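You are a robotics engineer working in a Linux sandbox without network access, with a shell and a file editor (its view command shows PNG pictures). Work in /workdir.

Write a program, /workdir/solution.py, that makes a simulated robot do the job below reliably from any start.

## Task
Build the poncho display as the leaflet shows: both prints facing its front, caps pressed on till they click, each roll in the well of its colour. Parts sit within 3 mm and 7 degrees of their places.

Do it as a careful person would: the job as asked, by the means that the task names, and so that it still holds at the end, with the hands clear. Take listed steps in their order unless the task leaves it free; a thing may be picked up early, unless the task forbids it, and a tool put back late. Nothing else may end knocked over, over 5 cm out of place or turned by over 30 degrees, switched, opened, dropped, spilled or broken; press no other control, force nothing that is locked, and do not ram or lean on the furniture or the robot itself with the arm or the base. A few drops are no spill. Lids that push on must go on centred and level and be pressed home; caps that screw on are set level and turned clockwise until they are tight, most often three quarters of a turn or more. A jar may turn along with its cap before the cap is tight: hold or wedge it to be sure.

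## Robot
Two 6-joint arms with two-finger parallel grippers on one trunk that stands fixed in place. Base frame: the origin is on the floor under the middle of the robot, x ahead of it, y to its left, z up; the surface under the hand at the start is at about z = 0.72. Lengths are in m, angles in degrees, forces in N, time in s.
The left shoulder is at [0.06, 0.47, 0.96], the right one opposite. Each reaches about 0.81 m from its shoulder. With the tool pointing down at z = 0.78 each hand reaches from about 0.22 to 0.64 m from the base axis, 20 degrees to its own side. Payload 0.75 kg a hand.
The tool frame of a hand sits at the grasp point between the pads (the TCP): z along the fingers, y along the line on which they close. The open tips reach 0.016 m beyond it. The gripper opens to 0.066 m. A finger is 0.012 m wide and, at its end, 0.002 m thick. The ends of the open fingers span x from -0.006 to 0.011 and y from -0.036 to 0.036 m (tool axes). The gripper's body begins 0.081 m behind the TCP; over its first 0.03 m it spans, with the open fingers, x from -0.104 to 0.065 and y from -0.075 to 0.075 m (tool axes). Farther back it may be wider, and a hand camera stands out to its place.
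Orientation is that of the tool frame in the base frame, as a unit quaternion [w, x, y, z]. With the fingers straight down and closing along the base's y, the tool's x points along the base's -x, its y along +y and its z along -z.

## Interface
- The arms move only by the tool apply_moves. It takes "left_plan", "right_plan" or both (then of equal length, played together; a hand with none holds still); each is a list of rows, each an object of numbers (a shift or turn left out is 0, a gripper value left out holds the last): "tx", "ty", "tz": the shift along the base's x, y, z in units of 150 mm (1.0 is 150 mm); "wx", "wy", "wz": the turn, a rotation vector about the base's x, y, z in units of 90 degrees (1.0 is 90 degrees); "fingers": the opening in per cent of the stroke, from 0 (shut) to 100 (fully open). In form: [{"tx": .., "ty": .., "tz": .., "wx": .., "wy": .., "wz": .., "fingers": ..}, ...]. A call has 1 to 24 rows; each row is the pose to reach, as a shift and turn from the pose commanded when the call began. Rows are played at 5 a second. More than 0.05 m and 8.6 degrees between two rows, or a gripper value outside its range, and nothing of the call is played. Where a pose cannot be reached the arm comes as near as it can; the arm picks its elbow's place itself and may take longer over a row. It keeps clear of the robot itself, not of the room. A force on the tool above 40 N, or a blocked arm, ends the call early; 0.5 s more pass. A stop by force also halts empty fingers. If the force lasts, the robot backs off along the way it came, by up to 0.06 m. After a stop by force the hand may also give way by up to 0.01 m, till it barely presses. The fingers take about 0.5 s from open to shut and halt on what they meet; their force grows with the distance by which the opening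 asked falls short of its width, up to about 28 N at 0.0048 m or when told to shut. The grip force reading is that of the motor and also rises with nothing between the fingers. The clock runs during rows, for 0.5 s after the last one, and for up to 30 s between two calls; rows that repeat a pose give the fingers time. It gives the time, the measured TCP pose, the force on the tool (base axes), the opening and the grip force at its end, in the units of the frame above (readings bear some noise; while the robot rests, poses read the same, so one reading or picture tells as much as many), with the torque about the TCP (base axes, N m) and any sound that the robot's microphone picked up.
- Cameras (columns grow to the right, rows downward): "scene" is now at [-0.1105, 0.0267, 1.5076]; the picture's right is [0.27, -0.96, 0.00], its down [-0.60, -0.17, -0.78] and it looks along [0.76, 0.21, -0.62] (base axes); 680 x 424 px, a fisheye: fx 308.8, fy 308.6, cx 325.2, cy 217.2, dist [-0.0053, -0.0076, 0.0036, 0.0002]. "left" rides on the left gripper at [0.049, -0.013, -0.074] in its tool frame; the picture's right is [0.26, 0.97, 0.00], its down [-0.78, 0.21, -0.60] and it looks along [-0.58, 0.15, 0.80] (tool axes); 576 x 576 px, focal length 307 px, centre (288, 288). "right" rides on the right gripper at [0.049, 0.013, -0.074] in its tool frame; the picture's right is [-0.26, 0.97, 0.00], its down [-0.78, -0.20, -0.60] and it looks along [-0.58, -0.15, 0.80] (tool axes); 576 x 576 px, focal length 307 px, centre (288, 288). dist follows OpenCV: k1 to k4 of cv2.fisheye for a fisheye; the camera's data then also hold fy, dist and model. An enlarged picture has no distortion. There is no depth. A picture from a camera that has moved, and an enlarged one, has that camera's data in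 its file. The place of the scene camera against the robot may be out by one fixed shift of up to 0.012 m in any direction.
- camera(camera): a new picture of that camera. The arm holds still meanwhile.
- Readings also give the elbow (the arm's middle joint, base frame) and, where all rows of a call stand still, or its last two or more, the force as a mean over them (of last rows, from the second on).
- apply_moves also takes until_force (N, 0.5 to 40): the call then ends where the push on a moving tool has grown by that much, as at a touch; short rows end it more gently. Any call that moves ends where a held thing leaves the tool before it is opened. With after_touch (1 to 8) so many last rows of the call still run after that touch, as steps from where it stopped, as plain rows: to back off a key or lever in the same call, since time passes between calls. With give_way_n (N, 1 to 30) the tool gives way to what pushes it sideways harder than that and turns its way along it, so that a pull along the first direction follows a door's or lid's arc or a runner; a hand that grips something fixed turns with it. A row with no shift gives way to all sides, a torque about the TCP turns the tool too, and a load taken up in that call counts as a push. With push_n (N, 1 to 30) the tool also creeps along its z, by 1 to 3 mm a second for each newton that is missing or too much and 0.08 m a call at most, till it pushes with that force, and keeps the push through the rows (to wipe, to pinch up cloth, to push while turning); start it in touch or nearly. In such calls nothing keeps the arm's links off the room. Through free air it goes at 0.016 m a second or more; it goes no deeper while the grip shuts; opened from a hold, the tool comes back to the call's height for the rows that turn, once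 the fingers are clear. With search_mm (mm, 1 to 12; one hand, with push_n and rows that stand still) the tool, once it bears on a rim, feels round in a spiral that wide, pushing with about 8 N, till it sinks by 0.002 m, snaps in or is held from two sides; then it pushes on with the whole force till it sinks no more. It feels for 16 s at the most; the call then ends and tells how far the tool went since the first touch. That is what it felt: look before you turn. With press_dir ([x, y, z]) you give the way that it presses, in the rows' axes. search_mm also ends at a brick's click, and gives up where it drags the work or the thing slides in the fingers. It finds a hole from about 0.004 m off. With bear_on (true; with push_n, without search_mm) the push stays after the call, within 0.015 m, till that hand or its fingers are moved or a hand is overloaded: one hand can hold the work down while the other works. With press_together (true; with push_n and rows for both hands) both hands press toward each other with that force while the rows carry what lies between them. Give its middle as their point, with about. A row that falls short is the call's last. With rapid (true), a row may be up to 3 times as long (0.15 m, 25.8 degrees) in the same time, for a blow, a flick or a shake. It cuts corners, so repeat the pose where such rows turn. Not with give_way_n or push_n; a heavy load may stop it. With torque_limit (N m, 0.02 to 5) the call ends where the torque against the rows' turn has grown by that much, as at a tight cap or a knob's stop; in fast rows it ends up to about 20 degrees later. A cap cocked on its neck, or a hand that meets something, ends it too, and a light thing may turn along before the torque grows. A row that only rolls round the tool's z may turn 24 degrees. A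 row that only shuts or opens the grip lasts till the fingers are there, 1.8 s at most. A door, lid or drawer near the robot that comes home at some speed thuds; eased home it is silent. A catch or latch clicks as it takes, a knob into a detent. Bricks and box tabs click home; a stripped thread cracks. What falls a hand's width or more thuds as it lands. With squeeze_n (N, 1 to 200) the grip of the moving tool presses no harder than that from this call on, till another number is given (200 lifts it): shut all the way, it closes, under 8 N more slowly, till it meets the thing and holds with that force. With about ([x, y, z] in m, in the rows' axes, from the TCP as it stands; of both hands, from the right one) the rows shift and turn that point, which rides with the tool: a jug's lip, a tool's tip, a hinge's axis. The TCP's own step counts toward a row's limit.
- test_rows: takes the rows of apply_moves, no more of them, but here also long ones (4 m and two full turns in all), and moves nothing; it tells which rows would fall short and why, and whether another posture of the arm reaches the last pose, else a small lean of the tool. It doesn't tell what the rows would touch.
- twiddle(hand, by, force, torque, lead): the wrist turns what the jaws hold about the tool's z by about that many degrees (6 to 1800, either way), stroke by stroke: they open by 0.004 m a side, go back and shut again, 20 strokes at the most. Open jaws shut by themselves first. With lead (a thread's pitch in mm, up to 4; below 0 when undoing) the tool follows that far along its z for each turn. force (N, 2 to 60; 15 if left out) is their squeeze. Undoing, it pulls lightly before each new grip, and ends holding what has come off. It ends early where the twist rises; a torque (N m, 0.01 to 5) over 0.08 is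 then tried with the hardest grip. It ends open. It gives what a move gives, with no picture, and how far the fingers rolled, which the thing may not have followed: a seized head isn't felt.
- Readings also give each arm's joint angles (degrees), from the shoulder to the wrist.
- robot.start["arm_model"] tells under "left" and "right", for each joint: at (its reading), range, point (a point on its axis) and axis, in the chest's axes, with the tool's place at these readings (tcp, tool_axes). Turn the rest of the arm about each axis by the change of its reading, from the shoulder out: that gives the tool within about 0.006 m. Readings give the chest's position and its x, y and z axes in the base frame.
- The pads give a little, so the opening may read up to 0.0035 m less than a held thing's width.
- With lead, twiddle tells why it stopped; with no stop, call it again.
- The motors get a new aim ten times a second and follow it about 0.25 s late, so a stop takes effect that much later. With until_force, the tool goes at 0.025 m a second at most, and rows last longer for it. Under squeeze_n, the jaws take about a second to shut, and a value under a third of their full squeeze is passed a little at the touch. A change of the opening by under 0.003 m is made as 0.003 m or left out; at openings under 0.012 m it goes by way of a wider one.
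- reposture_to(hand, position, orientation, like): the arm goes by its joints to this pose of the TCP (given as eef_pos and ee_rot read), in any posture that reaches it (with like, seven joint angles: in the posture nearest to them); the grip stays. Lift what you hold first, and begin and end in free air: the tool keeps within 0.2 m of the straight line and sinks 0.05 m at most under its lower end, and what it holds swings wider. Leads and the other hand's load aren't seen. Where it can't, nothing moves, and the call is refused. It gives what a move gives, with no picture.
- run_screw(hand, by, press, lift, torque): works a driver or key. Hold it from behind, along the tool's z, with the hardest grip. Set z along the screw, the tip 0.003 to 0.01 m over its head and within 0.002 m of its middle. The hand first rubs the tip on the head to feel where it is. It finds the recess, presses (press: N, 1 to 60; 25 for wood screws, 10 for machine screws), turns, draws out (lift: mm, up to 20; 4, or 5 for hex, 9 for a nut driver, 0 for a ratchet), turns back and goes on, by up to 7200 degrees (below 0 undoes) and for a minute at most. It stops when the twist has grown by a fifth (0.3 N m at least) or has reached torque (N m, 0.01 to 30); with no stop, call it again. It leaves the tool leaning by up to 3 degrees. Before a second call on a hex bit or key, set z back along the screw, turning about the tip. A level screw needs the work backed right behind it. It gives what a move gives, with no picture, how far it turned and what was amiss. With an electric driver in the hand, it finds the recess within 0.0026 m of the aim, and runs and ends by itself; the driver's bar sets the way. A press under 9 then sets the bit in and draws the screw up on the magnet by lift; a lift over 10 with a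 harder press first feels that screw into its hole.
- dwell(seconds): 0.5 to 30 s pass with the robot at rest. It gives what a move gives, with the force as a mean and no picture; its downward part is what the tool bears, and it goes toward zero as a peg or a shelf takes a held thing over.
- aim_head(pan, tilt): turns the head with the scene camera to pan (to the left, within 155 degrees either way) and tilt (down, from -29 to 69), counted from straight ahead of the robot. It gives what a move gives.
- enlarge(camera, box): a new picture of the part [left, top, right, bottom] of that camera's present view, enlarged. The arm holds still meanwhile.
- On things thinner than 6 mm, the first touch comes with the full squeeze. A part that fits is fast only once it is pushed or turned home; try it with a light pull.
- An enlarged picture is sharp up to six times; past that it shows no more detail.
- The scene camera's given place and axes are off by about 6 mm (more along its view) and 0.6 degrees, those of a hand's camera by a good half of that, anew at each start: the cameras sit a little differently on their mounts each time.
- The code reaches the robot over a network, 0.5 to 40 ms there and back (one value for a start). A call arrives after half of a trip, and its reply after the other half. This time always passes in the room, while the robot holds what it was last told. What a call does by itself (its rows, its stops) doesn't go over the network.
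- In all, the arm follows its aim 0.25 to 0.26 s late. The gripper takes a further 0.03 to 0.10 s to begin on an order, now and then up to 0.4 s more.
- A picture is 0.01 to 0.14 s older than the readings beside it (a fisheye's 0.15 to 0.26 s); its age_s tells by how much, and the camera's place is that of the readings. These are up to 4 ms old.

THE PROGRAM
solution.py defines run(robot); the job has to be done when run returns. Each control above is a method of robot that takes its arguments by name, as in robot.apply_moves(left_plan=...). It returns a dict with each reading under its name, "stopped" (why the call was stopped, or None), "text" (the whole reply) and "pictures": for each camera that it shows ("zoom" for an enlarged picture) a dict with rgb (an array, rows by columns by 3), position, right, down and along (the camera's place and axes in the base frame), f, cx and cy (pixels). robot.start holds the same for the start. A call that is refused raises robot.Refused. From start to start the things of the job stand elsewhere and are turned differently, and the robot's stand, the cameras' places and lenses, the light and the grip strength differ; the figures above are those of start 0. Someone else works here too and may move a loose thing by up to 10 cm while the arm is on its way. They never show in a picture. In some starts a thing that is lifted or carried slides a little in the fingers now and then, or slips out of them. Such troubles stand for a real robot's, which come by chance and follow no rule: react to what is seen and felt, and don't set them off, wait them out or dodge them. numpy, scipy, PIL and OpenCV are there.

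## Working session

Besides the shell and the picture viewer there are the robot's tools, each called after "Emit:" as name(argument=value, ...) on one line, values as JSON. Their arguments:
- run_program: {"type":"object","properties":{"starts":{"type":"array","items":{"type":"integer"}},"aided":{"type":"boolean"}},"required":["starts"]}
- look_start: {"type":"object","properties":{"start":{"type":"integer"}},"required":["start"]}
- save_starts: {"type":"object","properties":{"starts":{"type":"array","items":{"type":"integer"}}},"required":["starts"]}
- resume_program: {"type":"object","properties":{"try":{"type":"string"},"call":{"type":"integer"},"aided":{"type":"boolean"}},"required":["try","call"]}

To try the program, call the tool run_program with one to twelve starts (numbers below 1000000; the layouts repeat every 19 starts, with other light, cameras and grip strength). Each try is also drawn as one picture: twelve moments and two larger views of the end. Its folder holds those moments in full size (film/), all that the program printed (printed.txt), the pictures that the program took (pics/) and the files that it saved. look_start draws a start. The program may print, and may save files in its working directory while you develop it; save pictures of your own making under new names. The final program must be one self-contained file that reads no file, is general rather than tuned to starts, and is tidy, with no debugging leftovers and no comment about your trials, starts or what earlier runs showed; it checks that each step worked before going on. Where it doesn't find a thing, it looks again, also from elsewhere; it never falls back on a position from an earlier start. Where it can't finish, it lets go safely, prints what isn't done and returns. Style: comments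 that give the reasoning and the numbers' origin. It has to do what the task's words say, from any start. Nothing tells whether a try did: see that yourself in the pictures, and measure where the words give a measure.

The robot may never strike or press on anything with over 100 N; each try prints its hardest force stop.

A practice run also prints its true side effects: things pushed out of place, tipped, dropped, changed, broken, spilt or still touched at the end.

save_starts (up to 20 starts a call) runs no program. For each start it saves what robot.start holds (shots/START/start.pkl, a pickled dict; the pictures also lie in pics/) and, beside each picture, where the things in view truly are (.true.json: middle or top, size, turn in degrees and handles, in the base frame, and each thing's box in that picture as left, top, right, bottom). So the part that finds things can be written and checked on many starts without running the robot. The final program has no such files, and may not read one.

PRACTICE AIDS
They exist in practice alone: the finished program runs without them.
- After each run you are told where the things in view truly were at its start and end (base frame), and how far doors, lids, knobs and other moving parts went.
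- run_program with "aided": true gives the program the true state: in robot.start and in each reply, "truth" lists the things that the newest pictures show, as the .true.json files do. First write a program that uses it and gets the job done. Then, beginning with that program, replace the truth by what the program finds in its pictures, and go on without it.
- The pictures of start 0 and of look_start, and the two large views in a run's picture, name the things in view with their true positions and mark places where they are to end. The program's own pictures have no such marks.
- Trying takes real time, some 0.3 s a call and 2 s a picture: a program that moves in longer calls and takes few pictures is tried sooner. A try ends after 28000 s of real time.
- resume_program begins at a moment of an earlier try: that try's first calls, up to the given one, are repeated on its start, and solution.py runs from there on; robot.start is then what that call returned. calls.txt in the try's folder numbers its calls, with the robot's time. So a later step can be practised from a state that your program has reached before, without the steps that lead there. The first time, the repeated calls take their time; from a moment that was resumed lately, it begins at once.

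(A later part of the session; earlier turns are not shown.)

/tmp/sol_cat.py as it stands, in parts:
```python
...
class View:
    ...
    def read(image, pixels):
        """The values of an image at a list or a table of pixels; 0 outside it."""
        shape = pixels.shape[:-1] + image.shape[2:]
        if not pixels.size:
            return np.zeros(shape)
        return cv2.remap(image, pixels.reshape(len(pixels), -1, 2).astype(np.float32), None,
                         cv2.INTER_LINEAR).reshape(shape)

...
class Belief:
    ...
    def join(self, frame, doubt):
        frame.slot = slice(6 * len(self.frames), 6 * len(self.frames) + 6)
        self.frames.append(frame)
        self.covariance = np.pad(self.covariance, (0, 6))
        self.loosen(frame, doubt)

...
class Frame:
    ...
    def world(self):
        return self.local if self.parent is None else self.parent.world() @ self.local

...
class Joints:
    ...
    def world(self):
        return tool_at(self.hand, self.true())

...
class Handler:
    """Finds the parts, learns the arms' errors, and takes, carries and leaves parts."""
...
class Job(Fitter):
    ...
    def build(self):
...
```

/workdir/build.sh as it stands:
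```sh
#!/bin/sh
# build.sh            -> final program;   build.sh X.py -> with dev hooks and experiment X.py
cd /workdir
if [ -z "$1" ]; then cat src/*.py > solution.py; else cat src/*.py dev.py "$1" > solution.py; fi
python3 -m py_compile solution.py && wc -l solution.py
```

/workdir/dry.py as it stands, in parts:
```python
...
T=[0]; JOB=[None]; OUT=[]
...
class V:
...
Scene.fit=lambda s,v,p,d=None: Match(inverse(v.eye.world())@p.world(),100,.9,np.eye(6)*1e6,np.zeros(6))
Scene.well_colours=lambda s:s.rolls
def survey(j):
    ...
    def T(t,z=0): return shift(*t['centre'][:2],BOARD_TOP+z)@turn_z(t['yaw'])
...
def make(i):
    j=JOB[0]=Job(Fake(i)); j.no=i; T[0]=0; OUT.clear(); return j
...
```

```bash
cd /workdir && cat src/f_scene.py
```

```text
# --------------------------------------------------------------------------------- looking

# In the base's axes. A part that stands on the board may be anywhere on it, but is level and
# at its height; one that has fallen may lie on the table, or with an end on something.
STANDING = spread((50, 50, 0.3), (0.3, 0.3, 20))
FALLEN = spread((50, 50, 8), (8, 8, 20))
# How far from the truth a search leaves a part; it tells nothing about height and tilt.
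ROUGHLY = spread((3, 3, 1000), (90, 90, 4))
TABLE = lattice((0.24, 0.70), both(0.52), (TABLE_TOP, 0.82))
AS_IT_IS = np.eye(4)


def in_axes_of(frame, doubt):
    """A covariance given in the base's axes, in a frame's own."""
    turned = adjoint(pose(frame[:3, :3].T, np.zeros(3)))
    return turned @ doubt @ turned.T


def ways_to_stand(shape):
    """The poses in which a shape stands on the board over the base's origin, finely enough to find it."""
    angles = {BOARD: np.arange(70, 111, 1.5), PLINTH: np.arange(0, 360, 3), SIGN: np.arange(0, 180, 2),
              STRIP: np.arange(0, 180, 3), POST: np.arange(0, 360, 15)}.get(shape, np.zeros(1))
    return shift(z=BOARD_TOP + PLINTH_HIGH * (shape is PLINTH)) @ turn_z(angles)


def on_floor(shape, turns):
    """The poses with those turns in which a shape touches the level of the origin, centred over it."""
    corners = carry(turns, np.vstack([solid.corners for solid in shape.solids]))
    return shift(*-corners[..., :2].mean(1).T, -corners[..., 2].min(1)) @ turns


def ways_to_lie(shape):
    """Likewise for a shape that has fallen over; a cap lies on its wall or on its cone."""
    angles, tips = {POST: (np.arange(0, 180, 4), [turn_y(90)]), ROLL: (np.arange(0, 180, 6), [turn_y(90)]),
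                    CAP: (np.arange(0, 360, 15), turn_y([90, 123]))}.get(shape, (np.arange(0, 180, 2), [turn_x(90)]))
    return shift(z=BOARD_TOP) @ on_floor(shape, (turn_z(angles)[:, None] @ tips).reshape(-1, 4, 4))


def settled(frame, rests):
    """A pose brought to the height and tilt of the way to rest that is most like it."""
    rest = rests[np.argmax(rests[:, 2, :3] @ frame[2, :3])]
    return shift(*frame[:2, 3]) @ turn_z(yaw_of(frame @ inverse(rest))) @ shift(*-rest[:2, 3]) @ rest


def tells(found, part):
    """Whether a view shows enough of a part to say if it is there."""
    return found.count >= min(0.15 * len(part.shape.creases) + 12, 40)


class Scene:
    """The robot and the parts as far as they are known, and the ways to look at them."""

    def __init__(self, robot):
        self.robot, self.belief, self.arms = robot, Belief(), []
        self.arms += [Arm(robot, self.belief, hand, self.arms) for hand in SIDE]
        self.board, self.plinth, self.sign, self.strip = (Part(self.belief, *spec) for spec in (
            ('board', BOARD, 'grey'), ('plinth', PLINTH, 'teal'), ('sign', SIGN, 'cream'), ('strip', STRIP, 'ochre')))
        self.posts = [Part(self.belief, 'post', POST, 'wood') for _ in range(2)]
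        self.caps = [Part(self.belief, 'cap', CAP, 'ochre') for _ in range(2)]
        self.rolls = [Part(self.belief, colour + ' roll', ROLL, colour) for colour in ROLL_COLOURS]
        self.parts = [self.plinth, self.sign, *self.rolls, self.strip, *self.posts, *self.caps]
        self.stands, self.lens, self.eye = [], None, None

    def aim_head(self, pan):
        """The head stays where this puts it, so that its camera's error is one fixed pose."""
        self.robot.aim_head(pan=pan, tilt=50)
        self.lens = self.robot.camera(camera='scene')['pictures']['scene']
        # 6 mm and 0.6 degrees at each start, and a fixed shift of up to 12 mm.
        self.eye = Frame(self.belief, camera_pose(self.lens), spread(8, 0.6))

    def view(self, points, arm=None):
        """A picture from the head, or from a hand, enlarged to take in these points."""
        eye, lens = (arm.eye, arm.lens) if arm else (self.eye, self.lens)
        seen = carry(inverse(eye.world()), points)
        if arm:
            pixels = seen[:, :2] / np.maximum(seen[:, 2:], 0.005)
        else:
            radius = np.hypot(seen[:, 0], seen[:, 1])
            angle = np.arctan2(radius, seen[:, 2])
            pixels = seen[:, :2] * (angle * np.polyval(np.r_[lens['dist'][::-1], 1], angle ** 2) / radius)[:, None]
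        size = np.array(lens['rgb'].shape[1::-1])
        pixels = np.clip(pixels * lens['f'] + (lens['cx'], lens['cy']), 0, size)
        # Enlarging shows more only up to six times.
        side = np.clip(np.ptp(pixels, axis=0).max() * 1.1 + 8, size[0] / (3.5 if arm else 6), size[1])
        corner = np.clip((pixels.min(0) + pixels.max(0) - side) / 2, 0, size - side).astype(int)
        reply = self.robot.enlarge(camera=arm.hand if arm else 'scene',
                                   box=[*corner.tolist(), *(corner + int(side)).tolist()])
        return View(reply['pictures']['zoom'], eye)

    def overview(self, points, arm=None, leeway=0):
        """A view with its colours set against the board, or against where a board can be."""
        view = self.view(points, arm)
        view.leeway = leeway
        frame = self.board.world() if self.board.known else shift(0.44, 0, BOARD_TOP) @ turn_z(90)
        points = carry(frame, lattice(np.linspace(-0.38, 0.38, 77), np.linspace(-0.14, 0.14, 29), [0]))
        view.balance(view.pixels(carry(inverse(view.eye.world()), points)))
        return view

    def deck(self):
        """The board's pose for planning: it lies level, even where its estimate does not."""
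        board = self.board.world()
        return shift(*board[:2, 3], BOARD_TOP) @ turn_z(yaw_of(board))

    def fixtures(self):
        return [solid.at(self.deck()) for solid in self.stands]

    def over(self, part, beyond):
        """A test for points that lie over the board or the plinth, or not far beyond."""
        frame, sizes = inverse(part.world()), part.shape.solids[0].corners.max(0)[:2]
        return lambda points: (np.abs(carry(frame, points)[:, :2]) < sizes + beyond).all(1)

    def covers(self, view, part):
        """All that may hide a part in a view, in the camera's frame, each with a safe margin."""
        covers = [(solid, 0.5 * MM) for other in self.parts if other.known and other is not part
                  for solid in other.solids()]
        # A stand that is not known yet may hide the foot of the part in it.
        own = [solid.at(part.world()) for solid in part.shape.stand if not self.stands]
        covers += [(solid, 1 * MM) for solid in self.fixtures() + own] + [(TRUNK[0], 5 * MM)]
        for arm in self.arms:
            # To a hand's own camera the margin of its fingers must not hide what lies between them.
            solids = arm.solids(wider=0.009)[:2] if view.eye is arm.eye else arm.solids()
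            covers += [(solid, 2.5 * MM) for solid in solids]
        camera = inverse(view.eye.world())
        return [(solid.at(camera), margin) for solid, margin in covers]

    def unhidden(self, view, part, points):
        """The pixels of those points of a part that a view shows."""
        points = carry(inverse(view.eye.world()) @ part.world(), points)
        shown = view.shows(points)
        for solid, margin in self.covers(view, part):
            shown &= ~solid.hides(np.zeros(3), points, margin)
        return view.pixels(points[shown])

    def in_sight(self, view, part):
        """How many edge samples of a part a view should show."""
        relative = inverse(view.eye.world()) @ part.world()
        return len(visible_edges(view, part.shape, relative, self.covers(view, part)))

    def fit(self, view, part, doubt=None):
        if doubt is None:
            doubt = self.belief.doubt(part, view.eye) + spread(0.2, 0.1)
        return match(view, part.shape, inverse(view.eye.world()) @ part.world(), doubt, self.covers(view, part))

    def observe(self, view, part, most=np.inf):
        """Learns from a view that shows a part. Gives the evidence for it, or against it below 0."""
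        found = self.fit(view, part)
        if not tells(found, part):
            return 0.0
        if found.share > part.shape.sure:
            self.belief.fuse(part, view.eye, found)
        return min(found.count, most) * (found.share - part.shape.sure)

    def confirm(self, views, part, guesses, hasty=True):
        """Tries guesses, each a change of a part's pose with its doubt, and keeps the best.

        If hasty, the first that the views clearly bear out will do. Gives the evidence for the best."""
        # The view that shows more of the part goes first, as it is less easily misled.
        counts = {view: self.in_sight(view, part) for view in views}
        views, before, tried = sorted(views, key=counts.get, reverse=True), self.belief.saved(), []
        for change, doubt in guesses:
            part.move(change)
            part.unsettle(doubt)
            # No guess is to win just because it would show more edges than the expected pose.
            evidence = [self.observe(view, part, counts[view] + 10) for view in views]
            clear = any(each > 0.3 * (1 - part.shape.sure) * counts[view] for view, each in zip(views, evidence))
            if hasty and min(evidence) >= 0 and (clear or not any(evidence) and not tried):
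                return sum(evidence)
            # A later guess has to be clearly better than the first.
            tried.append((sum(evidence) - 6 * bool(tried), sum(evidence), self.belief.saved()))
            self.belief.restore(before)
        _, evidence, after = max(tried, key=lambda entry: entry[0])
        if evidence > 0:
            self.belief.restore(after)
        return evidence or tried[0][1]

    def pick_twin(self, views, part):
        """Settles which way a post's groove faces, and which end of a lying part is its foot."""
        twins = part.twins()
        if len(twins) > 1:
            self.confirm(views, part, [(twin, spread(1, 0.7)) for twin in twins], hasty=False)

    def slides(self, views, part, angles):
        """The likeliest poses of a held part that has slid by up to 26 mm and turned by about these angles.

        The views vote together, as one alone often shows only edges along which the part can slide."""
        steps, covers, found = np.arange(-8, 9, 2) * MM, [self.covers(view, part) for view in views], []
        fine = (shift(*lattice(steps, [0], steps).T)[:, None] @ turn_y(np.arange(-4, 5, 2))).reshape(-1, 4, 4)
        for x, z, angle in itertools.product((-0.018, 0, 0.018), (-0.018, 0, 0.018), angles):
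            frames, score = shift(x, 0, z) @ fine @ turn_y(angle) @ part.local, np.zeros(len(fine))
            for view, hiding in zip(views, covers):
                tool = inverse(view.eye.world()) @ part.parent.world()
                middle = tool @ frames[len(fine) // 2]
                edges = visible_edges(view, part.shape, middle, hiding)
                if len(edges) >= 12:
                    # The blur bridges the steps of the search; an edge that is missing counts against a pose.
                    blur = max(1.5, round(0.8 * MM * view.focal / np.linalg.norm(tool[:3, 3])))
                    some = edges[::len(edges) // 100 + 1]
                    grain = view.read(view.grain(blur), view.pixels(carry(tool @ frames, some[:, :3])))
                    agreement = np.sqrt(blur) * (grain * doubled(view.trace(middle, some)[1])).sum(-1).mean(1)
                    score += len(edges) * (agreement - 0.25)
            found += [(score[k], frames[k]) for k in np.argsort(-score)[:6]]
        return distinct([frame for _, frame in sorted(found, key=lambda entry: -entry[0])],
                        part.shape.coloured, 0.004, len(angles) // 6 + 3)

    def free_of_others(self, view, part):
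        """The pixels that no other known part accounts for."""
        mask, camera = np.ones(view.rgb.shape[:2], np.uint8), inverse(view.eye.world())
        for other in self.parts:
            if other.known and other not in (part, self.plinth) and other.parent is not part:
                points = carry(camera, other.corners())
                if (points[:, 2] > 0.02).all():
                    cv2.fillConvexPoly(mask, cv2.convexHull(view.pixels(points).round().astype(np.int32)), 0)
        return mask

    def colour_share(self, view, part, points, colour):
        values = view.read(view.likeness(colour), self.unhidden(view, part, points))
        return values.mean() if len(values) else 0.0

    def turn_to_print(self, view, part):
        """By how many degrees a plate's pose has to be turned to have its print toward -y, or None."""
        long, high = np.ptp(part.shape.solids[0].corners, axis=0)[[0, 2]]
        face = np.sign((inverse(part.world()) @ view.eye.world())[1, 3])
        points = lattice(np.linspace(-0.42, 0.42, 80) * long, [0.0025 * face], np.linspace(0.48, 0.85, 16) * high)
        values = view.read(view.linear, self.unhidden(view, part, points)) / view.grey
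        if len(values) < 200:
            return None
        # Letters are dark on a lighter ground; the strip's ground is ochre. Both backs are plain and pale.
        dark, light = np.percentile(values.sum(1), (5, 70))
        printed = dark < 0.7 * light or np.median(values.min(1) / values.max(1)) < 0.5
        return 180 * (printed == (face > 0))

    def well_colours(self):
        """The rolls in the order of the rings around the wells. Light may shift hues, but keeps their order."""
        view = self.overview(self.plinth.corners())
        rings = [self.unhidden(view, self.plinth, circle(x, y, 0, 0.0224)[:, :3]) for x, y, _ in WELLS]
        if min(map(len, rings)) < 8:
            raise Trouble('a well is hidden')
        hues = view.tones(np.array([[np.median(view.read(view.linear, ring), 0)] for ring in rings]))[..., 0]
        errors = wrapped(hues - [COLOURS[roll.colour][0] for roll in self.rolls])
        wells, order = linear_sum_assignment(errors ** 2)
        if np.abs(errors[wells, order]).max() > 35:
            raise Trouble('the colours of the wells cannot be told')
        return [self.rolls[k] for k in order]

    def has_its_colours(self, view, part):
        """The table's wood is as orange as a roll, so a lying roll has to show its label as well."""
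        if part.shape is ROLL and tilt_of(part.world()) > 45:
            label = carry(shift(z=np.array([0.044, 0.066])), circle(0, 0, 0, 0.019)[:, :3]).reshape(-1, 3)
            eye = (inverse(part.world()) @ view.eye.world())[:2, 3]
            if self.colour_share(view, part, label[unit(label[:, :2]) @ unit(eye) > 0.4], 'pale') < 0.2:
                return False
        return self.colour_share(view, part, part.shape.coloured, part.colour) > 0.4

    def try_pose(self, view, part, frame, doubt):
        """How well a part fits a view near a pose that a search gave."""
        part.put(frame, in_axes_of(frame, doubt))
        doubts = self.belief.doubt(part, view.eye), in_axes_of(frame, ROUGHLY)
        return self.fit(view, part, np.linalg.inv(sum(np.linalg.inv(each + spread(0.01, 0.01)) for each in doubts)))

    def find(self, part, wide, rests, doubt, allowed, arm=None):
        """Searches a wide view for a part, and checks each candidate in a close one."""
        shape, middle, before = part.shape, part.shape.coloured.mean(0, keepdims=True), self.belief.saved()
        likeness = wide.likeness(part.colour) * self.free_of_others(wide, part)
        for rough in distinct(candidates(wide, shape, likeness, rests, allowed), middle, 0.02, 3):
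            corners = carry(rough, np.vstack([solid.corners for solid in shape.solids]))
            view = self.view((corners[:, None] + lattice(*[both(0.012)] * 3)).reshape(-1, 3), arm)
            view.grey, view.leeway = wide.grey, wide.leeway
            frames = candidates(view, shape, view.likeness(part.colour) * self.free_of_others(view, part), rests,
                                lambda points: np.linalg.norm(points - carry(rough, middle), axis=1) < 0.03)
            # Only the fine fit tells which way a post's groove or the plinth's slot faces.
            frames = distinct(frames, shape.coloured, 0.004, 4 if shape in (POST, PLINTH, BOARD, CAP) else 2)
            tried = [self.try_pose(view, part, frame, doubt) for frame in frames]
            found = max(tried, key=lambda each: each.share * each.count ** 0.2, default=None)
            if found and tells(found, part) and found.share > shape.sure + 0.1:
                part.put(view.eye.world() @ found.relative, doubt)
                turned = self.turn_to_print(view, part) if shape in PLATES else 0
                if turned is not None and self.has_its_colours(view, part):
                    found = self.try_pose(view, part, settled(part.world(), rests) @ turn_z(turned), doubt)
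                    if found.share > shape.sure:
                        self.belief.fuse(part, view.eye, found)
                        self.pick_twin([view], part)
                        return True
        self.belief.restore(before)
        part.known = False
        return False

    def find_anyhow(self, part, wide, arm=None):
        """Searches a view for a part that stands or lies on the board, the table or the plinth."""
        standing, on_plinth = ways_to_stand(part.shape), shift(z=PLINTH_HIGH - 0.008)
        if part.shape in (BOARD, PLINTH):
            return self.find(part, wide, standing, STANDING, self.over(self.board, 0.01), arm)

        def beside_plinth(beyond):
            return lambda points: self.over(self.board, beyond)(points) & ~self.over(self.plinth, 0)(points)

        lying = ways_to_lie(part.shape)
        ways = [(standing, STANDING, beside_plinth(0.01)), (lying, FALLEN, beside_plinth(0.2)),
                (on_plinth @ lying, FALLEN, self.over(self.plinth, 0.03)),
                (on_plinth @ standing, FALLEN, self.over(self.plinth, 0)), (standing, FALLEN, beside_plinth(0.2))]
        return any(self.find(part, wide, *way, arm) for way in ways)
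```

```bash
cd /workdir && python3 - <<'E'
s=open('dry.py').read()
s=s.replace("Scene.well_colours=","Scene.slides=lambda *a: []\nScene.well_colours=")
open('dry.py','w').write(s)
E
cat devlib.py; cat dev.py; (timeout 560 python3 dry.py 14 4 12 > /tmp/d1.txt 2>&1 &) ; cat > /tmp/dp.py <<'E'
import sys; sys.path.insert(0,'/workdir')
from dry import *
import dry
n=[0]
_m=Handler.measure
def m(s,part,*a,**k):
    r=_m(s,part,*a,**k)
    if sys._getframe(1).f_code.co_name=='bring' and not getattr(part,'did',0):
        part.did=1; t=time.process_time(); return 0.02
    return r
Handler.measure=m
_p=Handler.present
def p(s,part):
    t=time.process_time(); t0=T[0]; _p(s,part); print('present',part.name,part.world()[:3,3].round(3),f'{time.process_time()-t:.1f}s cpu {T[0]-t0:.1f}s sim')
Handler.present=p
j=make(int(sys.argv[1])); j.build(); print(T[0],' '.join(OUT))
E
timeout 500 python3 /tmp/dp.py 4; cat /tmp/d1.txt
```

```text
import pickle, json, glob, os, sys, time
import numpy as np, cv2
np.set_printoptions(precision=4, suppress=True, linewidth=170)
def source(upto='z'):
    return ''.join(open(f).read() for f in sorted(glob.glob('/workdir/src/*.py')) if os.path.basename(f)[0] <= upto)
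def load(upto='z'):
    import types
    m = types.ModuleType('sol'); sys.modules['sol'] = m
    s = source(upto); open('/tmp/sol_cat.py', 'w').write(s)
    exec(compile(s, '/tmp/sol_cat.py', 'exec'), m.__dict__); return m


# ===================================================================== development hooks
import pickle as _pk, time as _time, io as _io, traceback as _tb, os as _os
np.set_printoptions(precision=2, suppress=True, linewidth=200)
class _Log:
    f = open('dev.txt', 'w'); bin = open('dev.pkl', 'wb'); calls = 0; t = 0; views = 0; truth = None; cpu0 = _time.process_time(); quiet = 0
def log(*a):
    print(f'[{_Log.calls:3d} {_Log.t:5.0f}s]', *a, file=_Log.f, flush=True)
def dump(*a): _pk.dump(a, _Log.bin); _Log.bin.flush()
class _Robot:
    def __init__(s, r): s._r = r; s.start = r.start; s.Refused = r.Refused
    def __getattr__(s, name):
        def call(**kw):
            try: rep = getattr(s._r, name)(**kw)
            except Exception as e: log('REFUSED', name, str(e)[:300]); raise
            finally: _Log.calls += 1
            t0 = _Log.t; _Log.t = rep.get('time_s', _Log.t)
            if rep.get('truth'): _Log.truth = rep['truth']
            if name not in ('enlarge', 'camera'):
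                if name == 'reposture_to' and _Log.calls > 3:
                    h = kw['hand']; log('   reposture', h, f'{_Log.t - t0:.1f}s moved', ((np.array(rep[h + '_eef_pos']) - _Log.last[h + '_eef_pos']) * 1e3).round(1))
                _Log.last = rep
                extra = [l for l in rep['text'].split('\n') if l and not l.startswith(('time_s', 'left_', 'right_', 'chest', 'head', 'left joints allow', 'right joints allow', 'stops so far'))]
                if extra or rep['stopped']: log('   text:', name, extra, rep['stopped'] if rep['stopped'] not in extra else '')
            return rep
        return call
def mmdeg(T): x = untwist(T); return np.r_[x[:3] * 1e3, np.degrees(x[3:])].round(1)
_view = Scene.view
def _view2(self, points, arm=None):
    v = _view(self, points, arm); _Log.views += 1; v.no = _Log.views; v.cam = arm.hand if arm else 'scene'
    dump('view', v.no, v.cam, _Log.calls, cv2.imencode('.jpg', v.rgb[..., ::-1], [1, 94])[1].tobytes(), v.focal, v.centre, v.eye.world(), _Log.truth); return v
Scene.view = _view2
_fit = Scene.fit
_SH = {BOARD: 'BOARD', PLINTH: 'PLINTH', SIGN: 'SIGN', STRIP: 'STRIP', POST: 'POST', CAP: 'CAP', ROLL: 'ROLL'}
def _fit2(self, view, part, doubt=None):
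    import sys
    t = _time.process_time(); m = _fit(self, view, part, doubt); dt = _time.process_time() - t
    if sys._getframe(1).f_code.co_name == 'audit' and (m.share > part.shape.sure or not tells(m, part)): return m
    exp = inverse(view.eye.world()) @ part.world(); cov = self.covers(view, part)
    E = visible_edges(view, part.shape, m.relative, cov)
    d = self.belief.doubt(part, view.eye) + spread(0.2, 0.1) if doubt is None else doubt
    dump('fit', view.no, part.name, _SH[part.shape], exp, d, m.relative, m.share, E.astype(np.float32), [(s.corners.astype(np.float32), s.planes.astype(np.float32), g) for s, g in cov])
    log(f'   fit v{view.no} {view.cam[0]} {part.name} n={m.count} share={m.share:.2f} d={mmdeg(inverse(exp) @ m.relative)} {dt:.1f}s')
    return m
Scene.fit = _fit2
_follow = Arm.follow
def _follow2(self, path, speed=1.0, opening=None, free=True):
    q0 = self.joints.reading.copy(); t0 = _Log.t
    try: _follow(self, path, speed, opening, free)
    finally:
        goal = np.array(path[-1]); T = tool_at(self.hand, goal); e = (self.joints.world()[:3, 3] - T[:3, 3]) * 1e3
        cmd = joints_for(self.hand, self.command)[0]
        dump('move', self.hand, q0, np.array(path) - self.joints.offset, cmd, self.joints.reading.copy(), free, speed, self.width)
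        log(f'   {self.hand[0]} move {_Log.t - t0:.1f}s to {T[:3, 3].round(3).tolist()} err {e.round(1)} dq {np.degrees(self.joints.true() - goal).round(2)} w={self.width * 1e3:.1f} F={_Log.last[self.hand + "_ft_force"]}')
Arm.follow = _follow2
_run = Arm.run
def _run2(self, rows, opening=None, forces=None):
    r = _run(self, rows, opening, forces)
    if forces is not None and abs(forces[-1][2]) + abs(forces[0][2]) > 0:
        log(f'   {self.hand[0]} push {np.round(forces[-1], 1)} err {((self.joints.world() - tool_at(self.hand, rows[-1]))[:3, 3] * 1e3).round(1)} w={self.width * 1e3:.1f} F={_Log.last[self.hand + "_ft_force"]}')
    return r
Arm.run = _run2
class _P(_pk.Pickler):
    def persistent_id(s, o):
        if isinstance(o, _Robot): return ('robot',)
        if isinstance(o, Shape): return ('g', _SH[o])
        if isinstance(o, type) and globals().get(o.__name__) is o and o.__module__ == Scene.__module__: return ('g', o.__name__)
    def reducer_override(s, o):
        if not isinstance(o, (type, Shape, _Robot)) and type(o).__module__ == Scene.__module__ and hasattr(o, '__dict__') and not callable(o): return (object.__new__, (type(o),), o.__dict__)
        return NotImplemented
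def checkpoint(job, tag):
    _P(open(f'ck_{_Log.calls}_{tag}.pkl', 'wb')).dump((job, _Log.calls, _Log.views)); log('CHECKPOINT', tag, 'cpu', round(_time.process_time() - _Log.cpu0))
def restore(robot, path):
    class U(_pk.Unpickler):
        def persistent_load(s, p): return robot if p[0] == 'robot' else globals()[p[1]]
    job, _Log.calls, _Log.views = U(open(path, 'rb')).load(); job.planner.__dict__.setdefault('tried', []); return job

def _trace(cls, name, fmt):
    f = getattr(cls, name)
    def g(self, *a, **k):
        t = _time.process_time(); r = f(self, *a, **k); log(name.upper(), fmt(self, r, *a), f'{_time.process_time() - t:.1f}s cpu'); return r
    g.__name__ = name; setattr(cls, name, g)
def _desc(g): return f"x{g[0,3]*1e3:.0f} z{g[2,3]*1e3:.0f} lean{np.degrees(np.arccos(np.clip(-g[2,2], -1, 1))):.0f} head{np.degrees(np.arctan2(g[1,2],g[0,2])):.0f}{' rolled' if g[2,0]>1e-6 else ''}"
def _at(p): return f'{p.name} at {p.world()[:3, 3].round(3).tolist()} yaw {yaw_of(p.world()):.0f} tilt {tilt_of(p.world()):.0f}'
_trace(Planner, 'leg', lambda s, r, part, *a: f'{part.name} cost {r.cost:.1f} ' + (f'{r.arm.hand} {r.berth.kind} [{_desc(r.grip)}]' + (f' -> [{_desc(r.next_grip)}]' if r.next_grip is not None else '') if r.arm else ''))
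_trace(Planner, "hook", lambda s, r, arm, well, *a: f"{arm.hand} well {well[0,3]*1e3:.0f} cost {r[0]:.1f} {_desc(r[1])}")
_trace(Job, "burden", lambda s, r, place: f"{place[:2, 3].round(3).tolist()} {yaw_of(place):.0f} {r:.1f}")
_trace(Fitter, 'height_over', lambda s, r, part, frame: f'{part.name} {r*1e3:.1f} rel {mmdeg(inverse(frame) @ part.world())}')
_trace(Arm, 'haul', lambda s, r, tool, force: f'{s.hand} lag {r[0]*1e3:.1f} err {((s.tool.world()[:3,3]-tool[:3,3])*1e3).round(1)} force {np.round(force, 1)} F {_Log.last[s.hand+"_ft_force"]}')
_trace(Arm, 'grip', lambda s, r, o: f'{s.hand} {o*1e3:.0f} -> {s.width*1e3:.1f}')
_trace(Scene, 'confirm', lambda s, r, views, part, *a: f'{part.name} {r:.0f}' + (f' grip [{_desc(inverse(part.local))}] {mmdeg(part.local)[:3]}' if part.parent in [x.tool for x in s.arms] else ''))
_trace(Scene, 'find', lambda s, r, part, *a: _at(part) if r else part.name + ' not found')
_trace(Scene, 'well_colours', lambda s, r: [x.colour for x in r])
_trace(Job, 'sits', lambda s, r, part, seat, *a: f'{part.name} {r} {mmdeg(inverse(s.scene.plinth.world() @ seat) @ part.world())}')
_trace(Part, 'lose', lambda s, r: _at(s))
_back = Handler.back_out
def _back2(self): log('TROUBLE', _tb.format_exc()[-700:]); _back(self)
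Handler.back_out = _back2
_attempt = Job.attempt
def _attempt2(self, task, *a):
    _Log.step += 1
    if _Log.step <= getattr(self, 'done', 0): return True
    if _Log.step > STOP: return True
    log('STEP', _Log.step, task.__name__, [getattr(x, 'hand', x) for x in a]); r = _attempt(self, task, *a)
    self.done = _Log.step; checkpoint(self, f'step{_Log.step}'); return r
Job.attempt = _attempt2; _Log.step = 0; STOP = 999; RESUME = None
def run(robot):
    robot = _Robot(robot)
    try: (restore(robot, RESUME) if RESUME else Job(robot)).build()
    except Exception:
        log(_tb.format_exc()); print(_tb.format_exc()[-600:])
present post [ 0.42 -0.2   0.88] 0.1s cpu 6.5s sim
present post [ 0.42 -0.2   0.88] 0.1s cpu 6.3s sim
present sign [ 0.378 -0.166  0.83 ] 0.1s cpu 8.1s sim
present cap [ 0.319 -0.198  0.928] 0.1s cpu 5.5s sim
present cap [ 0.42  -0.2    0.929] 0.0s cpu 5.7s sim
present strip [ 0.32  -0.05   0.917] 0.0s cpu 5.3s sim
present purple roll [0.42  0.2   0.888] 0.1s cpu 5.3s sim
present blue roll [0.42  0.2   0.875] 0.1s cpu 5.7s sim
present green roll [0.319 0.197 0.87 ] 0.1s cpu 5.5s sim
present yellow roll [0.42  0.2   0.863] 0.1s cpu 5.1s sim
present orange roll [0.419 0.046 0.872] 0.2s cpu 7.3s sim
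present red roll [0.42  0.2   0.875] 0.1s cpu 5.1s sim
The display is built.
695.2999999999979 slide69->(0.483,-0.007) pos:R5[x0 z70 l49]r pos:R4[x0 z70 l49]r pos:L0[x0 z90 l49] pos:R0[x0 z70 l60] pos:R0[x0 z70 l60] sig:R4[x68 z120 l55r] sig:R2[x67 z120 l55r] cap:R10[x-2 z22 l30]r cap:R8[x-2 z22 l30]r cap:L2[x-0 z21 l20] cap:R2[x-0 z21 l20] cap:R0[x-0 z21 l20] str:R4[x0 z33 l22r] str:R2[x0 z33 l22r] pur:L4[x0 z62 l28]r pur:L4[x0 z62 l28]r pur:R0[x-0 z62 l40] blu:L2[x0 z75 l40] blu:L2[x-0 z75 l40] gre:L2[x-3 z80 l35] gre:L0[x-3 z80 l35] yel:L2[x0 z87 l28] yel:L1[x0 z87 l28] ora:L4[x-4 z78 l52] ora:L2[x-4 z78 l52] red:L0[x0 z75 l76] red:L0[x0 z75 l76]
```

```bash
cd /workdir && sleep 60; cat /tmp/d1.txt; ./build.sh x3.py
```

```text
The display is built.
14 sim 749s cpu 29s slide38->(0.529,0.028) pos:R5[x0 z130 l60]r pos:L0[x0 z90 l49] pos:R1[x0 z110 l25] sig:R9[x-45 z120 l11]s sig:R1[x-68 z120 l44r] cap:R9[x1 z19 l0]r cap:L4[x-2 z22 l30] cap:R1[x-1 z20 l10] str:L23[x-53 z33 l33r]s str:L6[x80 z33 l44] slide30->(0.499,0.028) ora:L10[x0 z75 l28r]r ora:R5[x3 z76 l70] red:L5[x0 z62 l28]r red:R1[x-0 z75 l64] yel:L12[x0 z87 l64] gre:L9[x0 z87 l28] blu:L4[x0 z75 l76] pur:L1[x0 z75 l76]
The display is built.
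4 sim 628s cpu 16s slide69->(0.483,-0.007) pos:R5[x0 z70 l49]r pos:L0[x0 z90 l49] pos:R0[x0 z70 l60] sig:R4[x68 z120 l55r] cap:R10[x-2 z22 l30]r cap:L2[x-0 z21 l20] cap:R2[x-0 z21 l20] str:R4[x0 z33 l22r] pur:L4[x0 z62 l28]r pur:R0[x-0 z62 l40] blu:L2[x0 z75 l40] gre:L2[x-3 z80 l35] yel:L2[x0 z87 l28] ora:L4[x-4 z78 l52] red:L0[x0 z75 l76]
The display is built.
12 sim 602s cpu 16s slide117->(0.431,-0.017) pos:R4[x0 z70 l49]r pos:L0[x-0 z90 l25] pos:R0[x0 z70 l60] sig:R2[x68 z120 l44r] cap:R8[x4 z19 l10r]r cap:L1[x1 z20 l10] cap:R1[x1 z20 l10] str:R3[x27 z33 l0] pur:L3[x0 z75 l52] blu:L2[x0 z75 l40] gre:L2[x0 z87 l28] yel:L2[x0 z75 l15] ora:L4[x0 z75 l28] red:L1[x0 z62 l64]
2624 solution.py
```

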